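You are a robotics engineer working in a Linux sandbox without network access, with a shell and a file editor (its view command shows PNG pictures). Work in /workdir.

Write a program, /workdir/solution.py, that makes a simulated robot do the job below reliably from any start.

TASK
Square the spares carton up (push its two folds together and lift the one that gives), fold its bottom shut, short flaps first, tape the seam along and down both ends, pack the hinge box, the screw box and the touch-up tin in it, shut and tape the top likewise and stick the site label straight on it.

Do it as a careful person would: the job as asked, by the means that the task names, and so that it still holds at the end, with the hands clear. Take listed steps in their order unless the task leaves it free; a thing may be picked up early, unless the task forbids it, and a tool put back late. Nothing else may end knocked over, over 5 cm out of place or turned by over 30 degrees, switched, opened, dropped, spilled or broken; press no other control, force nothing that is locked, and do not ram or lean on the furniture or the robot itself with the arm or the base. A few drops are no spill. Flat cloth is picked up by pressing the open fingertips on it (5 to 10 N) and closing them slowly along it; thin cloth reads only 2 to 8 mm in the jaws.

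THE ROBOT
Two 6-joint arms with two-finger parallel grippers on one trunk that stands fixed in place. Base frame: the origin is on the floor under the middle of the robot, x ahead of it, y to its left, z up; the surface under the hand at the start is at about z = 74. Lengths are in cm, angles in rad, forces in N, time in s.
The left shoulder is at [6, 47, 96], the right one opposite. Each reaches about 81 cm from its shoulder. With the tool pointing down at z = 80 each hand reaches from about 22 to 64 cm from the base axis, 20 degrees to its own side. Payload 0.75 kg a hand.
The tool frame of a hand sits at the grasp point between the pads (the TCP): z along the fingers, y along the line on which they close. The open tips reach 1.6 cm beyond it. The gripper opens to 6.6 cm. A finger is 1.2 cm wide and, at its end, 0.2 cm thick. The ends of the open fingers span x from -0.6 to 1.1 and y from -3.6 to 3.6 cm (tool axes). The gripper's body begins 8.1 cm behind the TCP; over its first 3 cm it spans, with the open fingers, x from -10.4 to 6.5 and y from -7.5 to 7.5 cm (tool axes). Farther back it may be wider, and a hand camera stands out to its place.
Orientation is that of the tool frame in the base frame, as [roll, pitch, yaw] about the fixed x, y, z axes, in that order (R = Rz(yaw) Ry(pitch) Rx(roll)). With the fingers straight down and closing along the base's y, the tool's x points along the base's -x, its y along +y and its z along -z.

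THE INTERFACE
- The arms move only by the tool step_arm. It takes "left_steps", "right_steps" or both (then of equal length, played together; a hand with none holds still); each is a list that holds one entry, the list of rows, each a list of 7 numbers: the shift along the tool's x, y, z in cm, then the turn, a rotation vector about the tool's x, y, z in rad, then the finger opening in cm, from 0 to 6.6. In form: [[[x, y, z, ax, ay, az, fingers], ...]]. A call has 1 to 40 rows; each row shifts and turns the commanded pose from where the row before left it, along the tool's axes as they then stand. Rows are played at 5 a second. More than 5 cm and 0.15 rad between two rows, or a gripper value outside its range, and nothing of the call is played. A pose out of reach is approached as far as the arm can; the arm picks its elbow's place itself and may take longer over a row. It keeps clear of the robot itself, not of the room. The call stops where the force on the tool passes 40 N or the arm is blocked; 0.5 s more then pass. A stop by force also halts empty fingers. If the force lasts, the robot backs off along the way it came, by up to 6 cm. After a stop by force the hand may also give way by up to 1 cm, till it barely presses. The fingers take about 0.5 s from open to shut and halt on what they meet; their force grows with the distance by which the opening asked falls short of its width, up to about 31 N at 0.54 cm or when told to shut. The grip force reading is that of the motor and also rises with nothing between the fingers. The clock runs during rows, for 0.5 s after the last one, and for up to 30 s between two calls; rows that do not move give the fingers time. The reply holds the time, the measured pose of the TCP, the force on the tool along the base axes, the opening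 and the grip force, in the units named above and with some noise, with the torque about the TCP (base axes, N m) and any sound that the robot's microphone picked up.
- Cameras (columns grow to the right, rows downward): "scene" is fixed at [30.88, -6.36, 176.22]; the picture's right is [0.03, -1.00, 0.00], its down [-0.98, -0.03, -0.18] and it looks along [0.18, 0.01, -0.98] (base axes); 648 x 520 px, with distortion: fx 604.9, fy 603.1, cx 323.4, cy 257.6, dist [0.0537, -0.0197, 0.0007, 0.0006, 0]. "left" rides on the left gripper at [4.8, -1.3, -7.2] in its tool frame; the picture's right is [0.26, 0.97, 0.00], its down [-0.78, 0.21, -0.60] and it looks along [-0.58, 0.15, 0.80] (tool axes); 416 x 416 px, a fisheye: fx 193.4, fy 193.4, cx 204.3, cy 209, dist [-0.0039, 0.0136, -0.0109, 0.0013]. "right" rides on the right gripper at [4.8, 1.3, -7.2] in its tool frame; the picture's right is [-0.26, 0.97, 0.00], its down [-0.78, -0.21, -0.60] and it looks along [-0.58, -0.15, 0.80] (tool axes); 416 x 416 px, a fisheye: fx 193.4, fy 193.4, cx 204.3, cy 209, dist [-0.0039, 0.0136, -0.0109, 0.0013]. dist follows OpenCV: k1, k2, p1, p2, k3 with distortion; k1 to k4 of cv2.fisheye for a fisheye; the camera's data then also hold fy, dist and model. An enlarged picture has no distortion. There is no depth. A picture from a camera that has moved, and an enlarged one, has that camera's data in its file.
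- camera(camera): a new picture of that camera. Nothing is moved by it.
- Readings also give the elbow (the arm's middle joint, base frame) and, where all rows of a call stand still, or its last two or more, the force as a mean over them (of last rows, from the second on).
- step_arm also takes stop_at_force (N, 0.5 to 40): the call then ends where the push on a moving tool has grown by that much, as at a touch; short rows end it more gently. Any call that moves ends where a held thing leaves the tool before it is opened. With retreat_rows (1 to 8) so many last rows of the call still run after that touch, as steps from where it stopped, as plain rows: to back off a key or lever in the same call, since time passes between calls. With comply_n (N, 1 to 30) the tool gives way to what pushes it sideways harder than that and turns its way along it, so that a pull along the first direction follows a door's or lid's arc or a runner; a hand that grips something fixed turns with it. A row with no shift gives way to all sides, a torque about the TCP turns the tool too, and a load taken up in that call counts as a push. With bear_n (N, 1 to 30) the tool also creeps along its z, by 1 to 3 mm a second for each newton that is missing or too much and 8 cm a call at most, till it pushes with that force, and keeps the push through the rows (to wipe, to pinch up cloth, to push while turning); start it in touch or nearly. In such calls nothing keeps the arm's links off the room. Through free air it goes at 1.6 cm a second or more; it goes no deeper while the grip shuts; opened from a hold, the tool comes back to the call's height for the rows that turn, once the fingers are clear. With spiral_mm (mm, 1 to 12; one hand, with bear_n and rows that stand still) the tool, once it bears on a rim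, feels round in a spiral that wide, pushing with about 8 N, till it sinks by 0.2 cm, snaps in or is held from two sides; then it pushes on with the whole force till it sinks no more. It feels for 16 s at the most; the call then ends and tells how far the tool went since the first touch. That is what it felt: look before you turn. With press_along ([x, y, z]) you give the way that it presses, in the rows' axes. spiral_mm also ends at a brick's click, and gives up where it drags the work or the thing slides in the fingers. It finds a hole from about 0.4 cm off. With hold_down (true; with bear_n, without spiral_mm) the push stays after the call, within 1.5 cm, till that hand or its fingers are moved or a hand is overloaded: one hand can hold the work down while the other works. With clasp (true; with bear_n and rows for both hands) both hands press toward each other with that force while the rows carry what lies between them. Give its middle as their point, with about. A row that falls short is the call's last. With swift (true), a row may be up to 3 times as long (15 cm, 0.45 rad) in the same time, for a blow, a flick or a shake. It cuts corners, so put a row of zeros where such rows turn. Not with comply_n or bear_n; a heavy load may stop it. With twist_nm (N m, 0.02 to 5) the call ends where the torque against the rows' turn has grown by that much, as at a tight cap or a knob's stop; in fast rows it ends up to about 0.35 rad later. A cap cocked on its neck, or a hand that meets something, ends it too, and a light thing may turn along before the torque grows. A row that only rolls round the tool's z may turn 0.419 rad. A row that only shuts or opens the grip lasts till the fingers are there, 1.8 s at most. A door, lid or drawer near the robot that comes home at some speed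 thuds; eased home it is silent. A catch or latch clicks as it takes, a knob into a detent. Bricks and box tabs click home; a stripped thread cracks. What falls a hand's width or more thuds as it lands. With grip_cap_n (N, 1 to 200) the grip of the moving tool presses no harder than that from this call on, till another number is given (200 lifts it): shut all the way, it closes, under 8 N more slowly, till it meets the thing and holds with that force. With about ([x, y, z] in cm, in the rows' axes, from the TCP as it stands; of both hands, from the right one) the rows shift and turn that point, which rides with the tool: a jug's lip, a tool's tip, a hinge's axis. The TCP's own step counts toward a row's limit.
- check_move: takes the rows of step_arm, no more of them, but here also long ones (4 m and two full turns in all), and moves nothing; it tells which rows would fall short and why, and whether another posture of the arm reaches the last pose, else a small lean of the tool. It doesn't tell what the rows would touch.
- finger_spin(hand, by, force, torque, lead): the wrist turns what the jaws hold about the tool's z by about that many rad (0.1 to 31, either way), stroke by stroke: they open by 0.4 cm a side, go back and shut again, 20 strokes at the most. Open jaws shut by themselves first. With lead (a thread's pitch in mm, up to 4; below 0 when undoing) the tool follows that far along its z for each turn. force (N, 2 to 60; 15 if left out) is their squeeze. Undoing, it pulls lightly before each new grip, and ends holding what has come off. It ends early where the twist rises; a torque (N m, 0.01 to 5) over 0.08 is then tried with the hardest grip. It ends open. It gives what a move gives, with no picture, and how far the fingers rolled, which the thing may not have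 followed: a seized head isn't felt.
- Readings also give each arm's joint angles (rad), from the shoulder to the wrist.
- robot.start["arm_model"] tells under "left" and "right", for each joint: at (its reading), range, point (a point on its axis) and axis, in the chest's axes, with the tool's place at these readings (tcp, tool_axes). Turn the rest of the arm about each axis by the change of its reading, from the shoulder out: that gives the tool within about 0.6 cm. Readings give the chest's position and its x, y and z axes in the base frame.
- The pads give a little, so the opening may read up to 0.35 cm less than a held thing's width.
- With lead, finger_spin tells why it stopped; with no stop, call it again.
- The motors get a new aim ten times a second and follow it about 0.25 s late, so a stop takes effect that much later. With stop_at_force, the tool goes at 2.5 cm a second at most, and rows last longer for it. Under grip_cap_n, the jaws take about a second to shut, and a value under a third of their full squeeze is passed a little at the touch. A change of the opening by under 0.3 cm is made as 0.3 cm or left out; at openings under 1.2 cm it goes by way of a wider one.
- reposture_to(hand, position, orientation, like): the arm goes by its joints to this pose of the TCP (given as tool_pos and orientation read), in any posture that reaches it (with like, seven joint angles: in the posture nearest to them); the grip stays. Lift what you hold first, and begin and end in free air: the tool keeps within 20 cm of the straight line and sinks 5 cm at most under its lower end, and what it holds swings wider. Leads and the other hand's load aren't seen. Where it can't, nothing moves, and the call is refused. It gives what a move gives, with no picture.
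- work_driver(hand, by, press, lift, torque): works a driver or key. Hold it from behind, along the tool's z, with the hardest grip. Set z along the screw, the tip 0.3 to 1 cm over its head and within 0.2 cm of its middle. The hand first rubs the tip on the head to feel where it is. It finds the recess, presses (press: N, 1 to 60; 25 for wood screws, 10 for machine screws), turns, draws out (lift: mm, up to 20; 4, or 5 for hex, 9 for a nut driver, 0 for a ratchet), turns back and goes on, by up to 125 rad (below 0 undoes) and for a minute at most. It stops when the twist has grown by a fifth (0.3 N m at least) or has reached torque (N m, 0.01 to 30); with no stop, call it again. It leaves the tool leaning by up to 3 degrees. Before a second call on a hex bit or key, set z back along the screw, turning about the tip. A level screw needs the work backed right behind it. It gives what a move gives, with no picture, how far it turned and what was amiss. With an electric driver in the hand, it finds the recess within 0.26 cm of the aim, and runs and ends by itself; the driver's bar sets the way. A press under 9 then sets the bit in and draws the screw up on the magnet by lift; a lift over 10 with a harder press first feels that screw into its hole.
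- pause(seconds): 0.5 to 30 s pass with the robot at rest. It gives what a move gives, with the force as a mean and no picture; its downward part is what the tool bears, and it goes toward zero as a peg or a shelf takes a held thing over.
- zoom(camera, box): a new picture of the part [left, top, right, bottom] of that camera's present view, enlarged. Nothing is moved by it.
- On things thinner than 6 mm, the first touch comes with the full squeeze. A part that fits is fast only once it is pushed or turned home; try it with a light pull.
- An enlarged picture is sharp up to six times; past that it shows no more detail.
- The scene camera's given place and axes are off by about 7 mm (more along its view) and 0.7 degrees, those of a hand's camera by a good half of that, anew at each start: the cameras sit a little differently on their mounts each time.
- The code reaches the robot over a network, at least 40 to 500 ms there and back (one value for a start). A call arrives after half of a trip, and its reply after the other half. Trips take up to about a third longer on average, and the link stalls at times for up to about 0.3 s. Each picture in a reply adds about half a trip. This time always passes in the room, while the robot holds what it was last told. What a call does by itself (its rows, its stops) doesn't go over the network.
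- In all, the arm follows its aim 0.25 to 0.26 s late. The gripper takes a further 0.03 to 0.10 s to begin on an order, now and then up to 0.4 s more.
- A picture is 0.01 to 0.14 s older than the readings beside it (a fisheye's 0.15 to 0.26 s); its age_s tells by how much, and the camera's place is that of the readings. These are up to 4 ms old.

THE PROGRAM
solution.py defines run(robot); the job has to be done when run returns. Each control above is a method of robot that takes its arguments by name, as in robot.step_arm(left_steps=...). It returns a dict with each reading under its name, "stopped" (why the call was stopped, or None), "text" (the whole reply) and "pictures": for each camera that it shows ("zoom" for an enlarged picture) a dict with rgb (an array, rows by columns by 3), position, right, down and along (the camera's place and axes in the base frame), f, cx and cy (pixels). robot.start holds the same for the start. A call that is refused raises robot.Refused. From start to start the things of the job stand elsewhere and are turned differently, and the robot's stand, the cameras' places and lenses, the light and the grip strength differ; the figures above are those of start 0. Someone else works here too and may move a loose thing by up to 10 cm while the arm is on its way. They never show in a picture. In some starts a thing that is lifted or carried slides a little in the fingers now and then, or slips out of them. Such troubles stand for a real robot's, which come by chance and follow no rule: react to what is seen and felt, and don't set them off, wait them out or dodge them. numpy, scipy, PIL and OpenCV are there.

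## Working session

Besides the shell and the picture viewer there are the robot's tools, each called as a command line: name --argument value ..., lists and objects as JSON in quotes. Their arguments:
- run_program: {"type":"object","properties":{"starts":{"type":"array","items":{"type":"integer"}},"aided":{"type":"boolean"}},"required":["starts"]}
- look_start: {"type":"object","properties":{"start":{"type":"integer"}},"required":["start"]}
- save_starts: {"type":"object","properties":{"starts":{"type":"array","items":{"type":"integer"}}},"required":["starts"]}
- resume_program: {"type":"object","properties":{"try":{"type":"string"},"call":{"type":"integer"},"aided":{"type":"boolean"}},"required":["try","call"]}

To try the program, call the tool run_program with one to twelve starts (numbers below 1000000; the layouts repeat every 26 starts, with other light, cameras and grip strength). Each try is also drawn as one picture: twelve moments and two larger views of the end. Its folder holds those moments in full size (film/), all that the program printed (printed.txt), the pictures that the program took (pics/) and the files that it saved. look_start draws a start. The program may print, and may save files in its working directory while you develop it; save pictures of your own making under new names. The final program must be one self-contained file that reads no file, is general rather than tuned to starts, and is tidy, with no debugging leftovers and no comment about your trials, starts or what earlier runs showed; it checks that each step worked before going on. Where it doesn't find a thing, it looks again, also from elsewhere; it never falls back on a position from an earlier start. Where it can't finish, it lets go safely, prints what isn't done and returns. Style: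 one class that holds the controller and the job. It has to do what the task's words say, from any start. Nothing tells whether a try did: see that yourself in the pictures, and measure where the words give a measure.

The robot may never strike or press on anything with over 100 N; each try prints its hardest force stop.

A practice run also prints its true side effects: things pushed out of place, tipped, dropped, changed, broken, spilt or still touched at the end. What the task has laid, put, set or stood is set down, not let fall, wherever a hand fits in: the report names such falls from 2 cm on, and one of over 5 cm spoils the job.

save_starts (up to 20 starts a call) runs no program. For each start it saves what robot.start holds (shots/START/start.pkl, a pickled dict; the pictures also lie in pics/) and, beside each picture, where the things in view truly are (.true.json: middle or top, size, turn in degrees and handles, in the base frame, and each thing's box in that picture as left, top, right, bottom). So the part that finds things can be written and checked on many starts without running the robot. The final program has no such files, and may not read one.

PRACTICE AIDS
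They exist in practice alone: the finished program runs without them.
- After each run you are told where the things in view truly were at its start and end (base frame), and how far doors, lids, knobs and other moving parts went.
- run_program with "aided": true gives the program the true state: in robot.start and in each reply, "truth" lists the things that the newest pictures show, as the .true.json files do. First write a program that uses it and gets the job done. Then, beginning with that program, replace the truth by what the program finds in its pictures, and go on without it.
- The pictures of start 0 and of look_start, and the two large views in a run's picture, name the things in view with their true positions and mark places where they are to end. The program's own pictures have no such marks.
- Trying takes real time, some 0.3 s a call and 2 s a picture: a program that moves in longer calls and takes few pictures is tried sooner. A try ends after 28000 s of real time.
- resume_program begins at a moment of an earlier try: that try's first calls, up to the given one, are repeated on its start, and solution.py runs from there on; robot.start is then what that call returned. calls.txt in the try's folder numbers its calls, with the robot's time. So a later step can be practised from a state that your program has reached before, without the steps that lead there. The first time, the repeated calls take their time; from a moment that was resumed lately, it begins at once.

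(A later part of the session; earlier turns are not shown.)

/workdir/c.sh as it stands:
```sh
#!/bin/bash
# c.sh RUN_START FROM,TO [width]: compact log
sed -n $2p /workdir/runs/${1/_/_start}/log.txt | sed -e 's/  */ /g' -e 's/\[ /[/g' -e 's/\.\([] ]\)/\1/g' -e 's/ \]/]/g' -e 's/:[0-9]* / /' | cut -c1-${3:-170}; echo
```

```bash
cd /workdir/src && cat 40_motion.py
```

```text
class Packer:
    """Drives the two soft arms in true space, looks at the work and does the job."""

    def __init__(self, robot):
        self.robot, self.now = robot, robot.start
        self.errors = {'left': np.zeros(18), 'right': np.zeros(18), 'scene': np.zeros(6), 'known': np.zeros(6)}
        self.q = {h: self.joints(h) for h in HANDS}
        self.sent = {h: pose(self.reading(h)[:3, 3], DOWN) for h in HANDS}
        self.jaw = {h: 6.6 for h in HANDS}
        self.trail = {h: np.zeros(6) for h in HANDS}
        self.push = {h: np.zeros(3) for h in HANDS}
        self.load = {h: NO_LOAD for h in HANDS}
        self.obstacles, self.planned = dict(STAND), {}
        self.grey, self.spots, self.stations = {}, {}, {}
        self.edges, self.zone, self.grip_on_gun = None, np.zeros((0, 4)), None
        self.state, self.possible, self.in_hand, self.latest, self.heard = 'flat', (), None, [], []
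        self.rest = dict.fromkeys(HANDS, REST)

    # ------------------------------------------------------------ readings

    def call(self, name, **arguments):
        try:
            reply = getattr(self.robot, name)(**arguments)
        except self.robot.Refused as refusal:
            raise RuntimeError(f'{name} was refused: {refusal}')
        if 'left_tool_pos' in reply:
            self.now = reply
        self.heard += re.findall(r'\w+', ' '.join(re.findall('heard: (.*)', reply['text'])))
        return reply

    def reading(self, hand):
        return pose(self.now[hand + '_tool_pos'], Rotation.from_euler('xyz', self.now[hand + '_orientation']).as_matrix())

    def motors(self, hand):
        rough = np.delete(self.now[hand + '_joint angles'], 2)
        return ik_near(hand, self.reading(hand), rough)[0] if abs(rough[4]) > 0.1 and rough[2] > 0.3 else rough

    def joints(self, hand):
        return self.motors(hand) + self.errors[hand][:6]

    def place(self, hand, q):
        return footing(hand, self.errors[hand]) @ fk(hand, q)

    def tool(self, hand):
        return self.place(hand, self.joints(hand))

    def aim(self, hand):
        return self.place(hand, self.q[hand])

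    def width(self, hand):
        return self.now[hand + '_gripper_width']

    # ------------------------------------------------------------ moving

    def room(self, hand, q):
        """How far the nearest joint is from its stop."""
        motors = q - self.errors[hand][:6]
        return min((motors - LIMITS[:, 0]).min(), (LIMITS[:, 1] - motors).min())

    def posture(self, hand, T, flipped=False, near=None):
        T = inv(footing(hand, self.errors[hand])) @ T
        q, spare = ik(hand, T, flipped) if near is None else ik_near(hand, T, near)
        if spare < 0.3 or self.room(hand, q) < 0.03:
            raise RuntimeError(f'the {hand} hand cannot reach {T[:3, 3].round()}')
        return q

    def rows(self, keys, pushes, speed):
        """For each hand, rows of joint angles and push that run through its key poses (straight) or key postures."""
        paths = {h: [np.r_[self.q[h], self.push[h]]] for h in keys}
        for i in range(max(map(len, keys.values()))):
            count, excess = 1, 2
            while excess > 1.001:
                parts, excess = {}, 0
                for h in keys:
                    goal, q, push = keys[h][min(i, len(keys[h]) - 1)], paths[h][-1][:6], paths[h][-1][6:]
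                    qs = [q]
                    for t in np.arange(1, count + 1) / count:
                        qs.append(q + (goal - q) * t if goal.ndim == 1 else self.posture(h, blend(self.place(h, q), goal, t), near=qs[-1]))
                    final = fk(h, qs[-1])[:3, :3].T @ pushes[h][min(i, len(pushes[h]) - 1)] if h in pushes else push
                    parts[h] = np.hstack([qs, np.linspace(push, final, count + 1)])[1:]
                    excess = max(excess, norm(final - push) / count / 2.5)
                    for a, b in zip(qs, qs[1:]):
                        step, turn = apart(fk(h, a), fk(h, b))
                        excess = max(excess, step / min(speed / 5, 3.8), turn / min(speed / 60, 0.115), np.abs(b - a).max() / 0.2)
                if count > 300:
                    raise RuntimeError('a path runs through a singular posture')
                count = max(count + 1, math.ceil(count * excess))
            for h in keys:
                paths[h] += list(parts[h])
        return paths

    def order(self, hand, row, change):
        """The pose to ask for so that the soft arm comes to rest at the row's joint angles with the row's push."""
        q, load = row[:6], self.load[hand]
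        self.trail[hand] = np.clip(self.trail[hand] + change[:6] / 0.003, -1, 1)
        down = TRAIL_DOWN + np.eye(6)[1] * 0.028 * max(0.0, math.sin(q[1] + CRANK + 0.1))
        friction = self.trail[hand] * np.where(self.trail[hand] > 0, TRAIL_UP, down)
        bend = give(hand, q, row[6:], load['point']) + give(hand, q, load['weight'] * fk(hand, q)[2, :3], load['middle'])
        return fk(hand, q - self.errors[hand][:6] + bend + friction)

    def move(self, left=None, right=None, speed=18.0, jaws=None, push=None, wait=0, steady=False, **options):
        """Moves through poses or postures; push gives the force that each hand is to exert at each of them.

        A steady move does not help the joints over their friction where they turn back, as that makes the hand hop.
        """
        keys = {h: [k] if isinstance(k, np.ndarray) else list(k) for h, k in zip(HANDS, (left, right)) if k is not None}
        pushes = {h: np.atleast_2d(force) for h, force in (push or {}).items()}
        for h in [*(jaws or {}), *pushes]:
            keys.setdefault(h, [self.q[h]])
        paths = {h: path + path[-1:] * wait for h, path in self.rows(keys, pushes, speed).items()}
        self.jaw.update(jaws or {})
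        total = min(map(len, paths.values())) - 1
        for first in range(0, total, 40):
            last = min(total, first + 40)
            orders, steps = {h: [self.sent[h]] for h in paths}, {h + '_steps': [[]] for h in paths}
            for (h, path), i in itertools.product(paths.items(), range(first, last)):
                A, B = orders[h][-1], self.order(h, path[i + 1], (path[i + 1] - path[i]) * (not steady))
                step, turn = apart(A, B)
                orders[h].append(blend(A, B, 1 / max(1, step / 4.95, turn / 0.149)))
                D = inv(A) @ orders[h][-1]
                steps[h + '_steps'][0].append(np.r_[D[:3, 3], rotvec(D[:3, :3]), self.jaw[h]].tolist())
            reply = self.call('step_arm', **steps, **options)
            if reply['stopped'] or 'out of reach' in reply['text']:
                self.catch_up(reply['text'], orders)
                raise RuntimeError('a move ended early: ' + (reply['stopped'] or 'out of reach'))
            for h, path in paths.items():
                self.sent[h], self.q[h], self.push[h] = orders[h][-1], path[last][:6], path[last][6:]

    def catch_up(self, text, orders):
        """Finds out where the commands stand after a call that ended early."""
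        for h in HANDS:
            here = self.reading(h)
            if 'now the measured one' in text:
                self.sent[h] = here
            elif h in orders:
                way = [blend(A, B, t) for A, B in zip(orders[h], orders[h][1:]) for t in np.linspace(0, 1, 11)]
                self.sent[h] = min(way, key=lambda T: np.dot(apart(T, here), (1, 3)))
            else:
                continue
            self.q[h], self.push[h] = self.joints(h), np.zeros(3)

    def grip(self, hands, width, **options):
        self.move(jaws={h: width for h in hands}, wait=3, **options)

    def relax(self, *hands):
        self.move(push={h: np.zeros(3) for h in hands})

    def settle(self, *hands):
        """In free air: takes what the hands are off their aim out of the moves that follow."""
        for h in hands:
            self.sent[h] = self.reading(h) @ inv(fk(h, self.q[h] - self.errors[h][:6])) @ self.sent[h]

    def reposture(self, hand, q):
        """Goes by the joints, as a wrist has to in order to flip over."""
        motors = q - self.errors[hand][:6]
        T = fk(hand, motors)
        reply = self.call('reposture_to', hand=hand, position=T[:3, 3].tolist(), like=np.insert(motors, 2, 0).tolist(),
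                          orientation=Rotation.from_matrix(T[:3, :3]).as_euler('xyz').tolist())
        if reply['stopped']:
            self.catch_up(reply['text'], {hand: [self.reading(hand)] * 2})
            raise RuntimeError('a move ended early: ' + reply['stopped'])
        self.sent[hand], self.q[hand] = T, q

    # ------------------------------------------------------------ finding a free way

    def balls(self, hand, q, jaw=None, load=None):
        T, elbow, wrist = links(hand, q)
        own = np.vstack([hand_balls(hand, self.jaw[hand] if jaw is None else jaw), (load or self.load[hand])['balls']])
        forearm = np.column_stack([np.linspace(wrist, elbow, 8), np.full(8, 3.6)])
        return carried(footing(hand, self.errors[hand]), np.vstack([carried(T, own), forearm]))

    def route(self, hand, goal, jaw, margin=2.5):
        """Postures up to the goal that keep clear of everything known, less so only near a tight start or end."""
        start, other = self.q[hand], self.balls(OTHER[hand], self.q[OTHER[hand]])
        low, high = LIMITS.T + self.errors[hand][:6] + [[0.1], [-0.1]]
        (low if goal[4] > 0 else high)[4] = math.copysign(0.25, goal[4])

        def body(q):
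            return self.balls(hand, q, jaw)

        def distances(balls):
            return np.array([gap_between(balls, other)] + [gap(balls, o) for o in self.obstacles.values()])

        def dip(q):
            return abs(fk(hand, q)[2, 2])

        load, ends = self.load[hand], [(body(q), distances(body(q)) - 0.25) for q in (start, goal)]
        steepest, weakest = max(load['dip'], dip(start) + 0.04, dip(goal) + 0.04), min(0, strength(hand, start, load['weight']))

        def free(q):
            balls = body(q)
            need = np.min([slack + 0.2 * norm((balls - end)[:, :3]).max() for end, slack in ends], axis=0)
            return np.all(distances(balls) >= np.minimum(need, margin)) and strength(hand, q, load['weight']) > weakest and dip(q) <= steepest

        def clear(a, b):
            count = math.ceil((norm((body(a) - body(b))[:, :3]).max() + 5 * np.abs(a - b).max()) / 1.5) + 1
            return all(free(a + (b - a) * i / count) for i in sorted(range(1, count + 1), key=lambda i: i * 0.618 % 1))

        def tree(q):
            T = fk(hand, q)
            ways = [[q]]
            for step in (-4 * T[:3, 2], -8 * T[:3, 2], 6 * Z, 12 * Z, 22 * Z, 8 * Z - 5 * T[:3, 2],
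                         8 * unit(shoulder(hand) - T[:3, 3]) - 8 * T[:3, 2]):
                out, spare = ik_near(hand, shifted(T, step), q)
                if spare > 1 and np.all(out > low) and np.all(out < high) and clear(q, out):
                    ways.append([q, out])
            return ways

        def shortcut(way):
            if len(way) == 1:
                return []
            i = next(i for i in range(len(way) - 1, 0, -1) if i == 1 or clear(way[0], way[i]))
            return [way[i]] + shortcut(way[i:])

        if clear(start, goal):
            return [goal]
        trees, random = (tree(start), tree(goal)), np.random.default_rng(0)
        for a, b in sorted(itertools.product(*trees), key=lambda pair: np.abs(pair[0][-1] - pair[1][-1]) @ SWEEP):
            if clear(a[-1], b[-1]):
                return shortcut(a + b[::-1])
        for i in range(1500):
            aim = np.clip(start + random.random() * (goal - start) + random.normal(0, 0.25 + i / 1500, 6), low, high)
            way = min(trees[i % 2], key=lambda w: np.abs(w[-1] - aim) @ SWEEP)
            new = way[-1] + (aim - way[-1]) * min(1, 25 / (np.abs(way[-1] - aim) @ SWEEP))
            if clear(way[-1], new):
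                trees[i % 2].append(way + [new])
                for rest in sorted(trees[1 - i % 2], key=lambda w: np.abs(w[-1] - new) @ SWEEP)[:2]:
                    if clear(new, rest[-1]):
                        return shortcut((way + [new] + rest[::-1])[::-1 if i % 2 else 1])
        raise RuntimeError(f'no free way for the {hand} hand')

    def travel(self, hand, goal, jaw=None, **options):
        """Goes through free air to a pose or posture, round all that is known."""
        goal = goal if goal.ndim == 1 else self.posture(hand, goal)
        jaw = self.jaw[hand] if jaw is None else jaw
        if goal[4] * self.q[hand][4] < 0:
            roll, bend = (goal + self.q[hand])[[3, 5]] / 2, 0.3 * np.sign(goal[4])
            self.travel(hand, np.array([0.35, -0.6, 2.1, roll[0], -bend, roll[1]]), jaw)
            self.reposture(hand, np.array([0.35, -0.6, 2.1, roll[0], bend, roll[1]]))
        self.move(**{hand: self.route(hand, goal, max(jaw, self.jaw[hand]))}, jaws={hand: jaw}, wait=1, **options)
        self.settle(hand)
```

```bash
cd /workdir/src && cat 45_planning.py 55_finding.py
```

```text
    # ------------------------------------------------------------ planning

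    def trace(self, script):
        """Follows a script on paper: the postures for its free steps, what each pose has to spare (cm) and the balls that it sweeps."""
        postures, spares, swept = {}, [], []
        for hand in HANDS:
            runs, jaw, load = [], self.jaw[hand], self.load[hand]
            for number, step in enumerate(script):
                jaw, poses = step.get('jaws', {}).get(hand, jaw), step.get(hand, [])
                for T in [poses] if isinstance(poses, np.ndarray) else poses:
                    load = step.get('load', load)
                    if step.get('free') or not runs:
                        runs.append((number, []))
                    runs[-1][1].append((inv(footing(hand, self.errors[hand])) @ T, jaw, load))
            for number, run in runs:
                qs, spare = self.chain(hand, [T for T, _, _ in run], 0)
                if min(spare) < 1:
                    qs, spare = max((qs, spare), self.chain(hand, [T for T, _, _ in run], 1), key=lambda option: np.minimum(option[1], 1).sum())
                postures[number] = qs[0]
                for room, q, (_, jaw, load) in zip(spare, qs, run):
                    swept.append(self.balls(hand, q, jaw, load))
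                    spares.append(min(room, strength(hand, q, load['weight']), gap(swept[-1], STAND['plate']) + 1.6))
        for points in (step['passes'] for step in script if 'passes' in step):
            swept.append(np.column_stack([points, np.zeros(len(points))]))
        return postures, spares, swept

    def chain(self, hand, poses, flipped):
        qs, spare = [ik(hand, poses[0], flipped)[0]], []
        for T in poses:
            q, reach = ik_near(hand, T, qs[-1])
            qs.append(q)
            bend = (q[4] - np.array([0, self.errors[hand][4]])) * (-1 if flipped else 1)
            spare.append(min(reach + 0.3, 25 * self.room(hand, q), np.interp(bend.min(), (-2, 0.07, 0.14, 0.27, 2), (-40, 0.6, 1.3, 2, 40))))
        return qs[1:], spare

    def margins(self, script, names):
        """All that a script has to spare: in reach, which weighs most, from these obstacles and on the table's top."""
        _, spares, swept = self.trace(script)
        starts, balls = np.cumsum([0] + [len(b) for b in swept[:-1]]), np.vstack(swept)
        clear = np.min([gaps(balls, obstacle) for name, obstacle in (self.obstacles | self.planned).items() if name in names], axis=0)
        support = [step['rests'][:, 0].min() - self.edges[0] + 3.5 for step in script if 'rests' in step]
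        return np.r_[np.minimum(spares, 4 * np.array(spares) - 4.4), np.minimum.reduceat(clear, starts), support]

    def arrange(self, script, usual):
        """The values (x, y, yaw, ...) near the usual ones that leave the script most room."""
        def values(x):
            return np.array(usual) + (x - 10) * np.array([2, 2, 4, 2, 2, 2])[:len(x)]

        def shortfalls(x):
            return np.r_[np.maximum(0, 2 - self.margins(script(values(x)), FIXED)) ** 1.5, 0.1 * (x - 10)]
        results = []
        for first in ((0, 0), (-2, -2), (0, -3), (-1, 2), (0, 4)):
            results.append(least_squares(shortfalls, 10 + np.pad(first, (0, len(usual) - 2)), diff_step=0.003, x_scale=0.1,
                                         xtol=0.003, ftol=0.02, max_nfev=12))
            if results[-1].fun.max() < 2.5:
                break
        return values(min(results, key=lambda result: result.cost).x)

    def choose(self, script, options, names):
        """The first of the options that leaves the script room enough, else the one that leaves most; and that room."""
        best = (None, -math.inf)
        for option in options:
            best = max(best, (option, self.margins(script(*option), names).min()), key=lambda pair: pair[1])
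            if best[1] > 0.8:
                break
        return best

    def best(self, script, options, names=('plate', 'label', 'leaflet')):
        return script(*self.choose(script, options, names)[0])

    def play(self, script, first=0, last=None):
        """Carries out a script, or this part of it."""
        postures, spares, _ = self.trace(script)
        if min(spares, default=1) < 0.6:
            raise RuntimeError('the work is out of reach')
        shifts, self.heard = dict.fromkeys(HANDS, 0 * Z), []
        for number, step in list(enumerate(script))[first:last]:
            hand = 'left' if 'left' in step else 'right'
            self.load[hand] = step.get('load', self.load[hand])
            if step.get('free'):
                jaw = step.get('jaws', self.jaw)[hand]
                if jaw != self.jaw[hand] or np.abs(postures[number] - self.q[hand]) @ SWEEP > 5:
                    self.travel(hand, postures[number], jaw)
            else:
                self.move(**{key: [shifted(T, shifts[key]) for T in np.reshape(value, (-1, 4, 4))] if key in HANDS else value
                             for key, value in step.items() if key not in REMARKS})
            self.settle(*step.get('settle', ()))
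            for hand in step.get('feel', ()):
                shifts[hand] = (self.tool(hand) - self.aim(hand))[2, 3] * Z
                if shifts[hand][2] > 0.4:
                    raise RuntimeError(f'the {hand} hand did not come down to the table')
            if any(not 0.05 < self.width(hand) < 0.9 for hand in step.get('holding', ())):
                raise RuntimeError('a flap is not in the jaws')
            if step.get('sound') == 'rip':
                shifts['right'] = self.coax(script[number - 1], step, shifts['right'])
            elif step.get('sound') and step['sound'] not in self.heard:
                raise RuntimeError('the tape did not ' + step['sound'])

    def lag(self, force):
        """How far the gun's roller is off its place along the carton, as this push prises the jaws open."""
        R = self.tool('right')[:3, :3]
        way = np.cross(R[:, 0], R @ self.load['right']['point']) * max(0, self.width('right') - 2.2) / 2.05
        return -np.sign(way @ force) * (way - (way @ unit(force)) * unit(force))

    def coax(self, before, step, shift):
        """Till the tape is heard to take, rolls over the last stretch again, harder and farther to each side; gives the shift to go on with."""
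        T, force = step['right'], step['push']['right']
        start, across = before['right'] if 'sound' in before else T, (T @ inv(self.grip_on_gun))[:3, 2]
        first = aside = shift @ across
        for gain, more in ((1.2, 0), (1.25, 0), (1.25, 1.1), (1.25, -1.1), (1.5, 0), (1.5, 1.5), (1.5, -1.5)):
            if 'rip' in self.heard:
                break
            gain, aside = gain if self.width('right') < 2.3 else 1, first + more
            old, shift = shift, aside * across - self.lag(force)
            way = [shifted(T, old), shifted(start, aside * across - 0.5 * unit(force)), shifted(start, shift), shifted(blend(start, T, 1.2), shift)]
            self.move(right=way, push={'right': np.outer((0, 0, gain, gain), force)}, speed=5)
        if 'rip' not in self.heard:
            raise RuntimeError('the tape does not take')
        self.heard = []
        return aside * across - self.lag(force)

    # ------------------------------------------------------------ finding the things

    def note(self, name, spot):
        self.spots[name] = np.array(spot, float)
        self.obstacles['carton' if name in CARTON else name] = bulk(name, spot)
        if name in CARTON:
            self.state = name

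    def seek(self, name, spot, views, reach=12, search=False):
        """Looks for a thing at a spot, then within reach (cm) of there; gives how well it fits, and where."""
        def fitted(guess):
            spots, shares = self.fit(views, {name: guess}, (2, 1.2, 0.7, 0.4, 0.3))
            return shares[name], spots[name]
        result = (0, None) if search else fitted(spot)
        if result[0] > 0.8:
            return result
        return max(result, fitted(self.match(views, name, spot, reach, TURNS.get(name, range(-24, 25, 6)))[1]), key=lambda pair: pair[0])

    def find(self, name, views, reach=12, search=False):
        share, spot = self.seek(name, self.spots[name], views, reach, search)
        if share > 0.4:
            self.note(name, spot)
        return share > 0.4

    def identify(self):
        """Finds the carton, and with that in which of its possible states it is."""
        views, guesses = self.looks(self.state), [(state, self.spots[state]) for state in self.possible or [self.state]]
        guesses += [(state, np.r_[spot[:3], corner]) for state, spot in guesses if state == 'lying' for corner in (20, 45)]
        share, spot, state = max(((*self.seek(*guess, views), guess[0]) for guess in guesses), key=lambda fit: fit[0])
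        if self.possible == tuple(RIM):
            shut = self.shows('lit card', app(placed(spot, RIM['inverted']), [(x, y, 0) for x in range(-9, 10) for y in (-5, 0, 5)])) > 0.85
            state = 'inverted' if shut else 'upright'
            share, spot = self.seek(state, np.r_[spot[:3], self.spots[state][3:]], views)
        if share > 0.5:
            self.note(state, spot)
        else:
            self.locate(state)
        self.possible = ()
        return state

    def withdraw(self, *hands):
        for hand in hands or HANDS:
            if np.abs(self.q[hand] - self.rest[hand]).max() > 0.1:
                self.travel(hand, self.rest[hand], speed=25)

    def resting(self, hand, camera):
        """A posture to wait in, in which the arm hides little of the bench from a camera at this place."""
        bench = grid(np.arange(26, 60, 2), np.arange(-34, 20, 2), TABLE + 8)
        postures = [REST + [turn, lean, -lean, 0, 0, 0] for lean in (0, -0.3) for turn in (0, -0.4, -0.8, 0.3)]
        return min(postures, key=lambda q: hidden(camera, bench, self.balls(hand, q) + [0, 0, 0, 1.5]).mean() + 0.03 * norm(q - REST))

    def above(self, hand, place):
        """The pose from which a hand's camera looks down on a place, past its fingers."""
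        way = (place - shoulder(hand)) * [1, 1, 0]
        wrist = shoulder(hand) + np.clip(norm(way) - 4, 24, 45) * unit(way) + 33 * Z
        return back(pose(wrist, axes(place - wrist, -way)), -HAND)

    def locate(self, name, guess=None, reach=12):
        """Finds a thing from where the hands are or, failing that, with a hand's camera over it."""
        if guess is not None:
            self.note(name, guess)
        if not self.find(name, self.looks(name), reach):
            hand = 'left' if self.spots[name][1] > -5 and not self.push['left'].any() or self.load['right']['weight'] else 'right'
            self.withdraw(hand)
            scene = self.look('scene')
            self.travel(hand, self.above(hand, placed(self.spots[name])[:3, 3]))
            if not self.find(name, [scene, self.look(hand)], 2 * reach):
                raise RuntimeError(f'the {name} {"carton " * (name in CARTON)}is not to be seen')
        return self.spots[name]

    def shows(self, colour, points):
        """The share of this colour at those of the points that the latest views can see; 0.5 if they see none."""
        maps, weights = self.overhead(self.latest, np.array([points]), [colour])
        return np.average(maps[colour], weights=weights.sum(axis=0)) if weights.max() > 1 else 0.5

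    def confirm(self, colour, points, complaint):
        if self.shows(colour, points) < 0.35:
            raise RuntimeError(complaint)

    def approach(self, name, script, camera=None):
        """Plays a script's first, free steps, following the thing if it has been moved meanwhile; gives the script as it then stands.

        If a hand's camera is named, the hand closes in by one more step, and the script is aimed by that camera alone.
        """
        for _ in range(4):
            before, steps = self.spots[name], script()
            hands = [hand for step in steps[:2] for hand in HANDS if step.get('free') and hand in step]
            self.play(steps, 0, len(hands) + bool(camera))
            if self.find(name, [self.look(camera)] if camera else self.looks(name)) and change(self.spots[name], before) < 1.5:
                self.note(name, self.spots[name] if camera else before)
                return script()
            self.withdraw(*hands)
            if change(self.locate(name, before), before) < 1:
                self.play(script(), 0, len(hands))
                return script()
        raise RuntimeError('the work does not keep still')

    def sights(self, hand, target):
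        """Postures, as unlike as can be, from which a hand's camera sees the target."""
        found, random = [], np.random.default_rng(0)
        heading, other = math.degrees(math.atan2(*(target - shoulder(hand))[1::-1])), self.balls(OTHER[hand], self.q[OTHER[hand]])
        for _ in range(600):
            wrist = shoulder(hand) + Rz(heading + random.uniform(-35, 35)) @ [random.uniform(28, 56), 0, random.uniform(4, 30)]
            R = axes(target - wrist, -Rz(heading)[:, 0]) @ Rz(random.uniform(-100, 100)) @ Ry(random.uniform(-5, 30)) @ Rx(random.uniform(-25, 25))
            q, spare = ik(hand, pose(wrist + HAND * R[:, 2], R))
            if spare > 2 and self.room(hand, q) > 0.3 and q[4] > 0.4:
                balls = self.balls(hand, q)
                if min(gap(balls, obstacle) for obstacle in self.obstacles.values()) > 3 and gap_between(balls, other) > 5:
                    found.append(q)
        chosen = [self.q[hand]]
        for _ in range(9):
            chosen.append(max(found, key=lambda q: norm((q - np.array(chosen)) * [2, 2, 2, 1, 1.5, 0.7]).min()))
        for i in range(1, 9):
            chosen[i:] = sorted(chosen[i:], key=lambda q: np.abs(q - chosen[i - 1]).max())
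        return chosen[1:]

    def survey(self):
        """Looks at the bench from many sides, to find all things and how far the joints and cameras are off."""
        self.obstacles['unknown'] = block(pose([60, 0, 78]), [200, 200, 12]) + block(pose([80, -15, 90]), [40, 80, 26])
        self.spots = {name: np.array(middle, float) for name, (middle, _) in SEARCH.items()}
        camera = np.array(self.robot.start['pictures']['scene']['position'])
        self.obstacles['camera'] = block(pose(camera), [8, 8, 8])
        self.rest = {hand: self.resting(hand, camera) for hand in HANDS}
        self.withdraw()
        views = [self.look('scene')]
        if not self.find('flat', views, SEARCH['flat'][1], True):
            self.locate('flat')
        first = self.spots['flat']
        for hand in HANDS:
            for q in self.sights(hand, app(placed(first), [0, -8.5, 1])):
                self.travel(hand, q, speed=25)
                views.append(self.look(hand))
            for x, y in ((42, 22), (50, 32)) if hand == 'left' else ((48, -52),):
                self.travel(hand, pose([x, y, 100], DOWN @ Ry(10)), speed=25)
                views.append(self.look(hand))
            self.withdraw(hand)
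        if norm((self.locate('flat') - first) * [1, 1, 0.3]) > 1.2:
            raise RuntimeError('the carton was moved during the survey')
        spots, shares = self.fit(views, {'flat': first}, (5, 4, 3, 2, 1.2, 0.7, 0.4), calibrate=True)
        if shares['flat'] < 0.3:
            raise RuntimeError('the views do not agree')
        self.note('flat', spots['flat'])
        for name in ('label', 'gun', *GOODS):
            if not self.find(name, views, SEARCH[name][1], True):
                self.locate(name, reach=SEARCH[name][1])
        things = {name: self.spots[name] for name in ('flat', 'label', 'gun', *GOODS)}
        for name, spot in self.fit(views, things, (0.7, 0.4, 0.3), calibrate=True)[0].items():
            self.note(name, spot)
        self.note('leaflet', self.match(views, 'leaflet', self.spots['leaflet'], SEARCH['leaflet'][1], TURNS['leaflet'])[1])
        front = self.table_edge(views, grid(np.arange(39, 19, -0.25), np.arange(-60, 30, 0.5), TABLE), 0.09)[0]
        left = self.table_edge(views, grid(np.arange(front + 2, 72, 0.5), np.arange(24, 50, 0.25), TABLE).swapaxes(0, 1), 0.2)[1]
        self.edges = (front, left)
        del self.obstacles['unknown']
```

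```bash
cd /workdir && python3 lv.py 095 | cut -c1-200; ./c.sh 095_35 60,104 200
```

```text
095_start28  y-34 x41 feel e-0.1 F14 | dz 0.8 0.5 0.5 ez +0.0 -0.0 -0.0 ey -0.5 -0.4 Fy-21 | lift ey-0.3 ez-0.7 Fy-23 | ey-0.3 Fy-5 ez90 +0.2 +0.3 +1.4 -0.2 ->  identify lying [ 43.6  4.7 -13.2 37.9] 
095_start31  y-45 x45 feel e-0.2 F11 | dz 0.7 0.3 0.3 ez +0.1 -0.1 -0.1 ey -0.5 +0.3 Fy-18 | lift ey+0.5 ez-0.6 Fy-18 | ey-1.0 Fy-7
095_start31 ? 122
095_start31 ? 142
095_start31 ? 191
095_start34  y-36 x42 feel e-0.2 F16 | dz 0.5 0.5 0.4 ez -0.2 -0.0 -0.1 ey -0.3 -0.1 Fy-21 | lift ey-0.0 ez-0.6 Fy-21 | ey-0.2 Fy-5 ez90 +0.3 +0.1 +1.3 +0.3 ->  identify lying [44.9 -4.2 -0.7 70.5] 
095_start35 ? 74
095_start35 ? 94
095_start35 ? 114
095_start38  y-46 x45 feel e-0.2 F16 | dz 0.6 0.3 0.3 ez -0.0 -0.1 -0.1 ey -0.5 +0.3 Fy-19 | lift ey+0.4 ez-0.8 Fy-18 | ey-1.1 Fy-6
095_start38 ? 126
095_start38  y-45 x45 feel e-0.2 F15 | dz 0.6 0.3 0.1 ez -0.0 -0.1 -0.3 ey -0.6 -0.3 Fy-22 | lift ey-0.3 ez-0.7 Fy-21 | ey-0.2 Fy-4 ez90 +0.3 +0.3 +1.4 +0.3 ->  identify lying [ 44.6 -12.7  5.  73.9] 
095_start41  y-33 x41 feel e-0.1 F12 | dz 0.6 0.4 0.3 ez +0.1 +0.1 -0.0 ey -0.4 -0.3 Fy-22 | lift ey-0.3 ez-0.7 Fy-21 | ey-0.2 Fy-3 ez90 +0.1 +0.0 +1.2 -0.6 ->  identify lying [ 46.9  3.8 -21.1 37.8] 
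095_start42  y-41 x41 feel e-0.0 F16 | dz 0.7 0.4 0.4 ez +0.0 -0.1 -0.1 ey -0.4 -0.1 Fy-21 | lift ey+4.2 ez-0.5 Fy0 | ey+0.2 Fy-1
095_start42 ? 111
095_start42  y-40 x41 feel e-0.0 F17 | dz 0.6 0.4 0.4 ez -0.1 -0.1 -0.1 ey -0.6 +0.4 Fy-18 | lift ey+0.5 ez-0.4 Fy-20 | ey-1.1 Fy-9
095_start42  y-42 x41 feel e-0.0 F20 | dz 0.5 0.3 0.3 ez -0.1 -0.1 -0.1 ey -0.4 -0.4 Fy-25 | lift ey+4.6 ez-0.5 Fy1 | ey+0.3 Fy-0
095_start42  y-42 x41 feel e+0.0 F18 | dz 0.8 0.5 0.4 ez -0.1 -0.2 -0.2 ey -0.6 -0.5 Fy-26 | lift ey-0.5 ez-0.7 Fy-28 | ey-0.4 Fy-5 ez90 +0.1 +0.1 +1.4 +0.3 ->  identify lying [47.9 -9.3 -4.3 70.5] 
095_start45  y-45 x45 feel e+0.1 F20 | dz 0.3 0.3 0.2 ez -0.3 -0.2 -0.3 ey -0.4 -0.4 Fy-22 | lift ey-0.4 ez-0.7 Fy-25 | ey-0.3 Fy-4 ez90 +0.5 +0.6 +1.6 +0.6 ->  identify lying [ 44.8 -12.8  4.7 70.7] 
095_start47  y-45 x42 feel e-0.1 F10 | dz 0.7 0.5 0.5 ez +0.0 +0.0 -0.0 ey -0.5 -0.4 Fy-24 | lift ey-0.4 ez-0.7 Fy-26 | ey-0.2 Fy-5 ez90 +0.3 +0.3 +1.3 -0.3 ->  identify lying [ 44.3 -8.1 -13.8 43.6] 
095_start49  y-51 x44 feel e-0.2 F18 | dz 0.7 0.2 0.1 ez +0.1 -0.2 -0.3 ey -0.6 -0.5 Fy-25 | lift ey-0.5 ez-0.7 Fy-25 | ey-0.3 Fy-6 ez90 +0.2 +0.2 +1.3 -0.1 ->  identify lying [ 43.4 -14.6 -10.  51. ]
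095_start63  y-44 x42 feel e-0.1 F17 | dz 0.8 0.5 0.5 ez +0.0 -0.0 -0.1 ey -0.6 -0.5 Fy-25 | lift ey-0.5 ez-0.7 Fy-27 | ey-0.2 Fy-4 ez90 +0.4 +0.3 +1.6 +0.3 ->  identify lying [ 43.2 -11.6  0.8 70.1] 
095_start70  y-40 x40 feel e-0.2 F14 | dz 0.8 0.2 0.3 ez +0.1 -0.3 -0.2 ey -0.5 -0.4 Fy-22 | lift ey-0.3 ez-0.8 Fy-24 | ey-0.1 Fy-4 ez90 -0.0 -0.1 +1.3 -0.6 ->  identify lying [ 47.3  3.9 -16.8 36.8] 
 find flat share [1] [43.6 -3.3 -15.7] true [43.4 -3.6 -16]
[71] bring_flat L p[45.7 10.4 76.7] e[-0.2 -0.1 -0] F[2 -2 1] w5.1 R p[33.9 -32.5 76.7] e[0.1 0.1 0.1] F[1 1 2] w4.99
[72] bring_flat L p[45.7 10.7 75.7] e[-0.2 0.2 0] F[-8 8 21] w4.99 R p[33.6 -32.7 75.7] e[-0.2 -0.1 0.1] F[-3 -2 26] w4.93
[73] bring_flat L p[45.7 10.8 76.7] e[-0.2 0.3 0] F[-0 -0 -4] w5.1 R p[33.6 -32.7 76.9] e[-0.2 -0.1 0.2] F[0 1 -5] w4.99
[74] bring_flat L p[45.8 9.6 75.9] e[0.2 0.3 -0] F[-7 7 0] w5.1 R p[34.4 -31.6 76] e[0.2 -0.1 0.1] F[-4 -3 2] w4.99
[75] bring_flat L p[45.9 9.6 75.9] e[0.3 0.2 -0] F[-6 10 1] w5.1 R p[34.4 -31.5 76] e[0.2 -0.1 0.1] F[-4 -6 3] w4.99
[76] bring_flat L p[40.4 12.4 76.2] e[0.5 0.1 0.3] F[4 -2 -4] w5.1 R p[51.1 -28.9 75.9] e[0 -0.4 -0] F[-6 -8 2] w5.02
[77] bring_flat L p[40.3 12.4 76.3] e[0.4 0.1 0.4] F[4 -5 -4] w5.1 R p[51.2 -28.9 75.9] e[0.1 -0.4 -0] F[-6 -1 1] w4.99
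[78] bring_flat L p[39.9 14 83.1] e[0.4 0.3 0.4] F[-0 0 -4] w5.1 R p[51.8 -30.4 83.1] e[0.3 -0.4 0.4] F[2 1 -3] w4.99
[79] bring_flat L p[31.2 42.3 111] e[-0 0.3 -0.1] F[5 -1 2] w5.1
[80] bring_flat R p[30.6 -42.1 111.1] e[-0.3 -0.2 -0.1] F[3 2 2] w4.99
 find flat share [0.99] [44.4 -0.1 15.4] true [43.4 -3.6 -16]
[82] lever L p[39.5 12.3 81.9] e[0.1 -0.3 0.2] F[-3 4 1] w4.03
[83] lever R p[51.4 -30.1 81.7] e[0.2 0.3 -0] F[-5 -1 1] w4.0
 find flat share [1] [44.4 -0.1 15.5] true [43.4 -3.6 -16]
[87] lever L p[39.3 12.6 76.6] e[-0.1 0 -0.1] F[1 -0 2] w4.03 R p[51 -30.4 76.6] e[-0.2 -0 -0.1] F[1 1 1] w4.0
[88] lever L p[39.2 13 75.7] e[-0.1 0.4 -0.1] F[-4 6 20] w4.03 R p[50.9 -30.6 75.7] e[-0.3 -0.2 -0] F[-8 -3 19] w3.89
[89] lever L p[39.3 13 75.7] e[-0.1 0.4 -0] F[-4 5 25] w3.97 R p[51.1 -30.6 77.2] e[-0.1 -0.3 0.1] F[3 1 -4] w4.0
[90] lever R p[51 -30.3 76.2] e[-0.2 -0.1 -0.2] F[-4 0 1] w4.0
[91] lever R p[51 -29.2 76.2] e[0.1 -0.2 -0] F[-1 -1 2] w4.0
 NOTE 92 stopped in row 10 (right hand) the arm was blocked (hand on something outside); the commanded pose is now the measured one
[92] lever L p[39.2 13 75.7] e[0 0 0] F[-3 3 6] w4.0 R p[50.9 -29.2 76.2] e[0 0 0] F[1 -0 -2] w4.0
TROUBLE a move ended early stopped in row 10 (right hand): the arm was blocked (hand on something outside); the commanded pose is now the measured one [('square_up', 1805), ('lever', 1788)]
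 T bbf=0 fbf=0 lbf=0 btf=0 ftf=0 ltf=0 bw=178 lw=2 | inside [39.9, -0.8, 82.9] y-75.0 tNone
[94] let_go L p[39.3 13 75.7] e[0.1 -0 -0] F[-0 3 11] w4.03 R p[50.9 -29.2 76.1] e[-0 -0.1 -0] F[4 -0 0] w4.0
[95] let_go L p[39.4 13.1 75.7] e[0.2 0.1 0] F[-1 1 2] w5.05 R p[50.8 -29.3 76] e[-0.1 -0.1 -0.2] F[2 -1 1] w4.99
[96] let_go L p[39.1 14 81.8] e[0.1 -0 0.3] F[5 -5 -4] w5.05
[97] let_go L p[31 42.3 110.8] e[-0.1 0.3 -0.3] F[4 -1 2] w5.05
[98] let_go R p[51.4 -30.2 82.5] e[0.2 0.1 0.6] F[4 2 -2] w4.99
[99] let_go R p[30.6 -42.1 111.1] e[-0.3 -0.2 -0.1] F[4 0 2] w4.99
 identify flat [('flat', np.float64(1.0))] [44.2 0.7 14.8] true [43.4 -3.6 -16]
 find flat share [1] [44.2 0.7 14.8] true [43.4 -3.6 -16]
[102] lever L p[39.5 13.4 81.7] e[0.2 -0 -0] F[-5 4 1] w3.97
[103] lever R p[50.9 -29.3 81.9] e[0.2 0.4 0.2] F[-5 -2 2] w4.0
 find flat share [1] [44.2 0.7 14.9] true [43.4 -3.6 -16]
[107] lever L p[39.2 13.5 76.7] e[-0.1 0.1 -0.1] F[1 0 2] w3.97 R p[50.5 -29.5 76.5] e[-0.3 0.3 -0.2] F[0 -1 2] w4.0
[108] lever L p[39 13.7 75.6] e[-0.3 0.3 -0.1] F[-6 6 21] w3.89 R p[50.5 -29.8 75.7] e[-0.2 -0.1 -0] F[-9 -2 18] w3.92
[109] lever L p[39 13.7 75.6] e[-0.3 0.3 -0.1] F[-6 6 25] w3.89 R p[50.6 -29.9 77.3] e[-0.1 -0.2 0.2] F[5 1 -4] w4.0
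[110] lever R p[50.7 -29.8 76.3] e[0 -0.4 -0.1] F[-4 -1 2] w4.0
[111] lever R p[50.4 -28.6 76.1] e[0.1 -0.3 -0] F[-3 -1 2] w4.0
 NOTE 112 stopped in row 10 (right hand) the arm was blocked (hand on something outside); the commanded pose is now the measured one
[112] lever L p[39 13.7 75.7] e[0 0 0] F[-3 3 6] w3.94 R p[50.5 -28.5 76.1] e[0 0 0] F[1 0 -0] w4.0
TROUBLE a move ended early stopped in row 10 (right hand): the arm was blocked (hand on something outside); the commanded pose is now the measured one [('square_up', 1805), ('lever', 1788)]
 T bbf=0 fbf=0 lbf=0 btf=0 ftf=0 ltf=0 bw=178 lw=2 | inside [39.7, -0.1, 82.9] y-76.0 tNone
[114] let_go L p[39 13.7 75.7] e[0 -0 -0] F[-3 4 12] w3.89 R p[50.5 -28.6 76.1] e[-0 -0.1 -0.1] F[2 -0 0] w4.0
```

```bash
cd /workdir && ls runs/095_start35 runs/095_start35/* | head -40; sed -n 88,96p runs/095_start35/calls.txt | cut -c1-400; cat lv.py; head -3 runs/095_start35/fric.txt
```

```text
runs/095_start35/1.pkl
runs/095_start35/2.pkl
runs/095_start35/3.pkl
runs/095_start35/calls.txt
runs/095_start35/film.png
runs/095_start35/fric.txt
runs/095_start35/log.txt
runs/095_start35/printed.txt
runs/095_start35/solution.py

runs/095_start35:
1.pkl
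2.pkl
3.pkl
calls.txt
dump
film
film.png
fric.txt
log.txt
pics
printed.txt
solution.py

runs/095_start35/dump:
0003_scene.pkl
0005_left.pkl
0007_left.pkl
0009_left.pkl
0011_left.pkl
0013_left.pkl
0015_left.pkl
0017_left.pkl
0019_left.pkl
0022_left.pkl
0024_left.pkl
0026_left.pkl
0029_right.pkl
0031_right.pkl
0033_right.pkl
88 200.9 s step_arm
89 202.7 s step_arm
90 203.8 s step_arm
91 205.3 s step_arm
92 208.1 s step_arm
93 208.4 s camera
94 209.5 s step_arm
95 211.7 s step_arm
96 213.2 s step_arm
import re,glob,sys
for d in sorted(sum([glob.glob(f'runs/{r}_start*') for r in sys.argv[1:]],[])):
    L=open(d+'/log.txt').read().split('\n')
    def R(l):
        m=re.search(r'R p\[(.*?)\] e\[(.*?)\] F\[(.*?)\]',l)
        return [[float(x) for x in g.split()] for g in m.groups()] if m else None
    for i,l in enumerate(L):
        if 'lever' in l and 'L p' in l and 'R p' in l and i>1 and 'find flat' in L[i-1]+L[i-2]*('tight' in L[i-1]):
            S=[x for x in L[i:i+40] if not x.startswith('  tight')]
            r=[R(x) for x in S[:16]]
            try:
                s=f"{d[5:]:12} y{r[1][0][1]:.0f} x{r[1][0][0]:.0f} feel e{r[1][1][2]:+.1f} F{r[1][2][2]:.0f} | dz {r[3][0][2]-r[1][0][2]:.1f} {r[4][0][2]-r[1][0][2]:.1f} {r[5][0][2]-r[1][0][2]:.1f} ez {r[3][1][2]:+.1f} {r[4][1][2]:+.1f} {r[5][1][2]:+.1f} ey {r[4][1][1]:+.1f} {r[5][1][1]:+.1f} Fy{r[5][2][1]:.0f} | lift ey{r[6][1][1]:+.1f} ez{r[6][1][2]:+.1f} Fy{r[6][2][1]:.0f} | ey{r[7][1][1]:+.1f} Fy{r[7][2][1]:.0f}"
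                if 'transform' in S[8]:
                    k=[x for x in S if 'identify' in x or 'find lying' in x][:1]
                    s+=' ez90 '+' '.join(f'{x[1][2]:+.1f}' for x in r[8:14] if x)+' -> '+(re.sub(r'\[\(.*\)\]','',k[0]).replace('  ',' ').split('true')[0] if k else '')
                print(s)
            except Exception as e: print(d[5:],'?',i)
l survey 1 0.0 0.0 25 0.208 -0.432 1.833 -0.004 1.57 0.005 -1.0 -1.0 1.0 0.36 1.0 -1.0 10.6 23.6 -24.3 -6.2 15.3 10.9
r survey 2 0.0 0.0 25 0.196 -0.435 1.828 0.006 1.569 -0.01 -1.0 -1.0 1.0 0.0 -1.0 -1.0 -1.3 20.6 -29.3 6.3 24.4 -3.7
l survey 4 0.0 0.0 25 0.581 0.118 1.804 1.148 0.721 0.285 1.0 1.0 -1.0 1.0 -1.0 1.0 -6.0 -7.3 6.6 -15.3 7.7 -1.9
```

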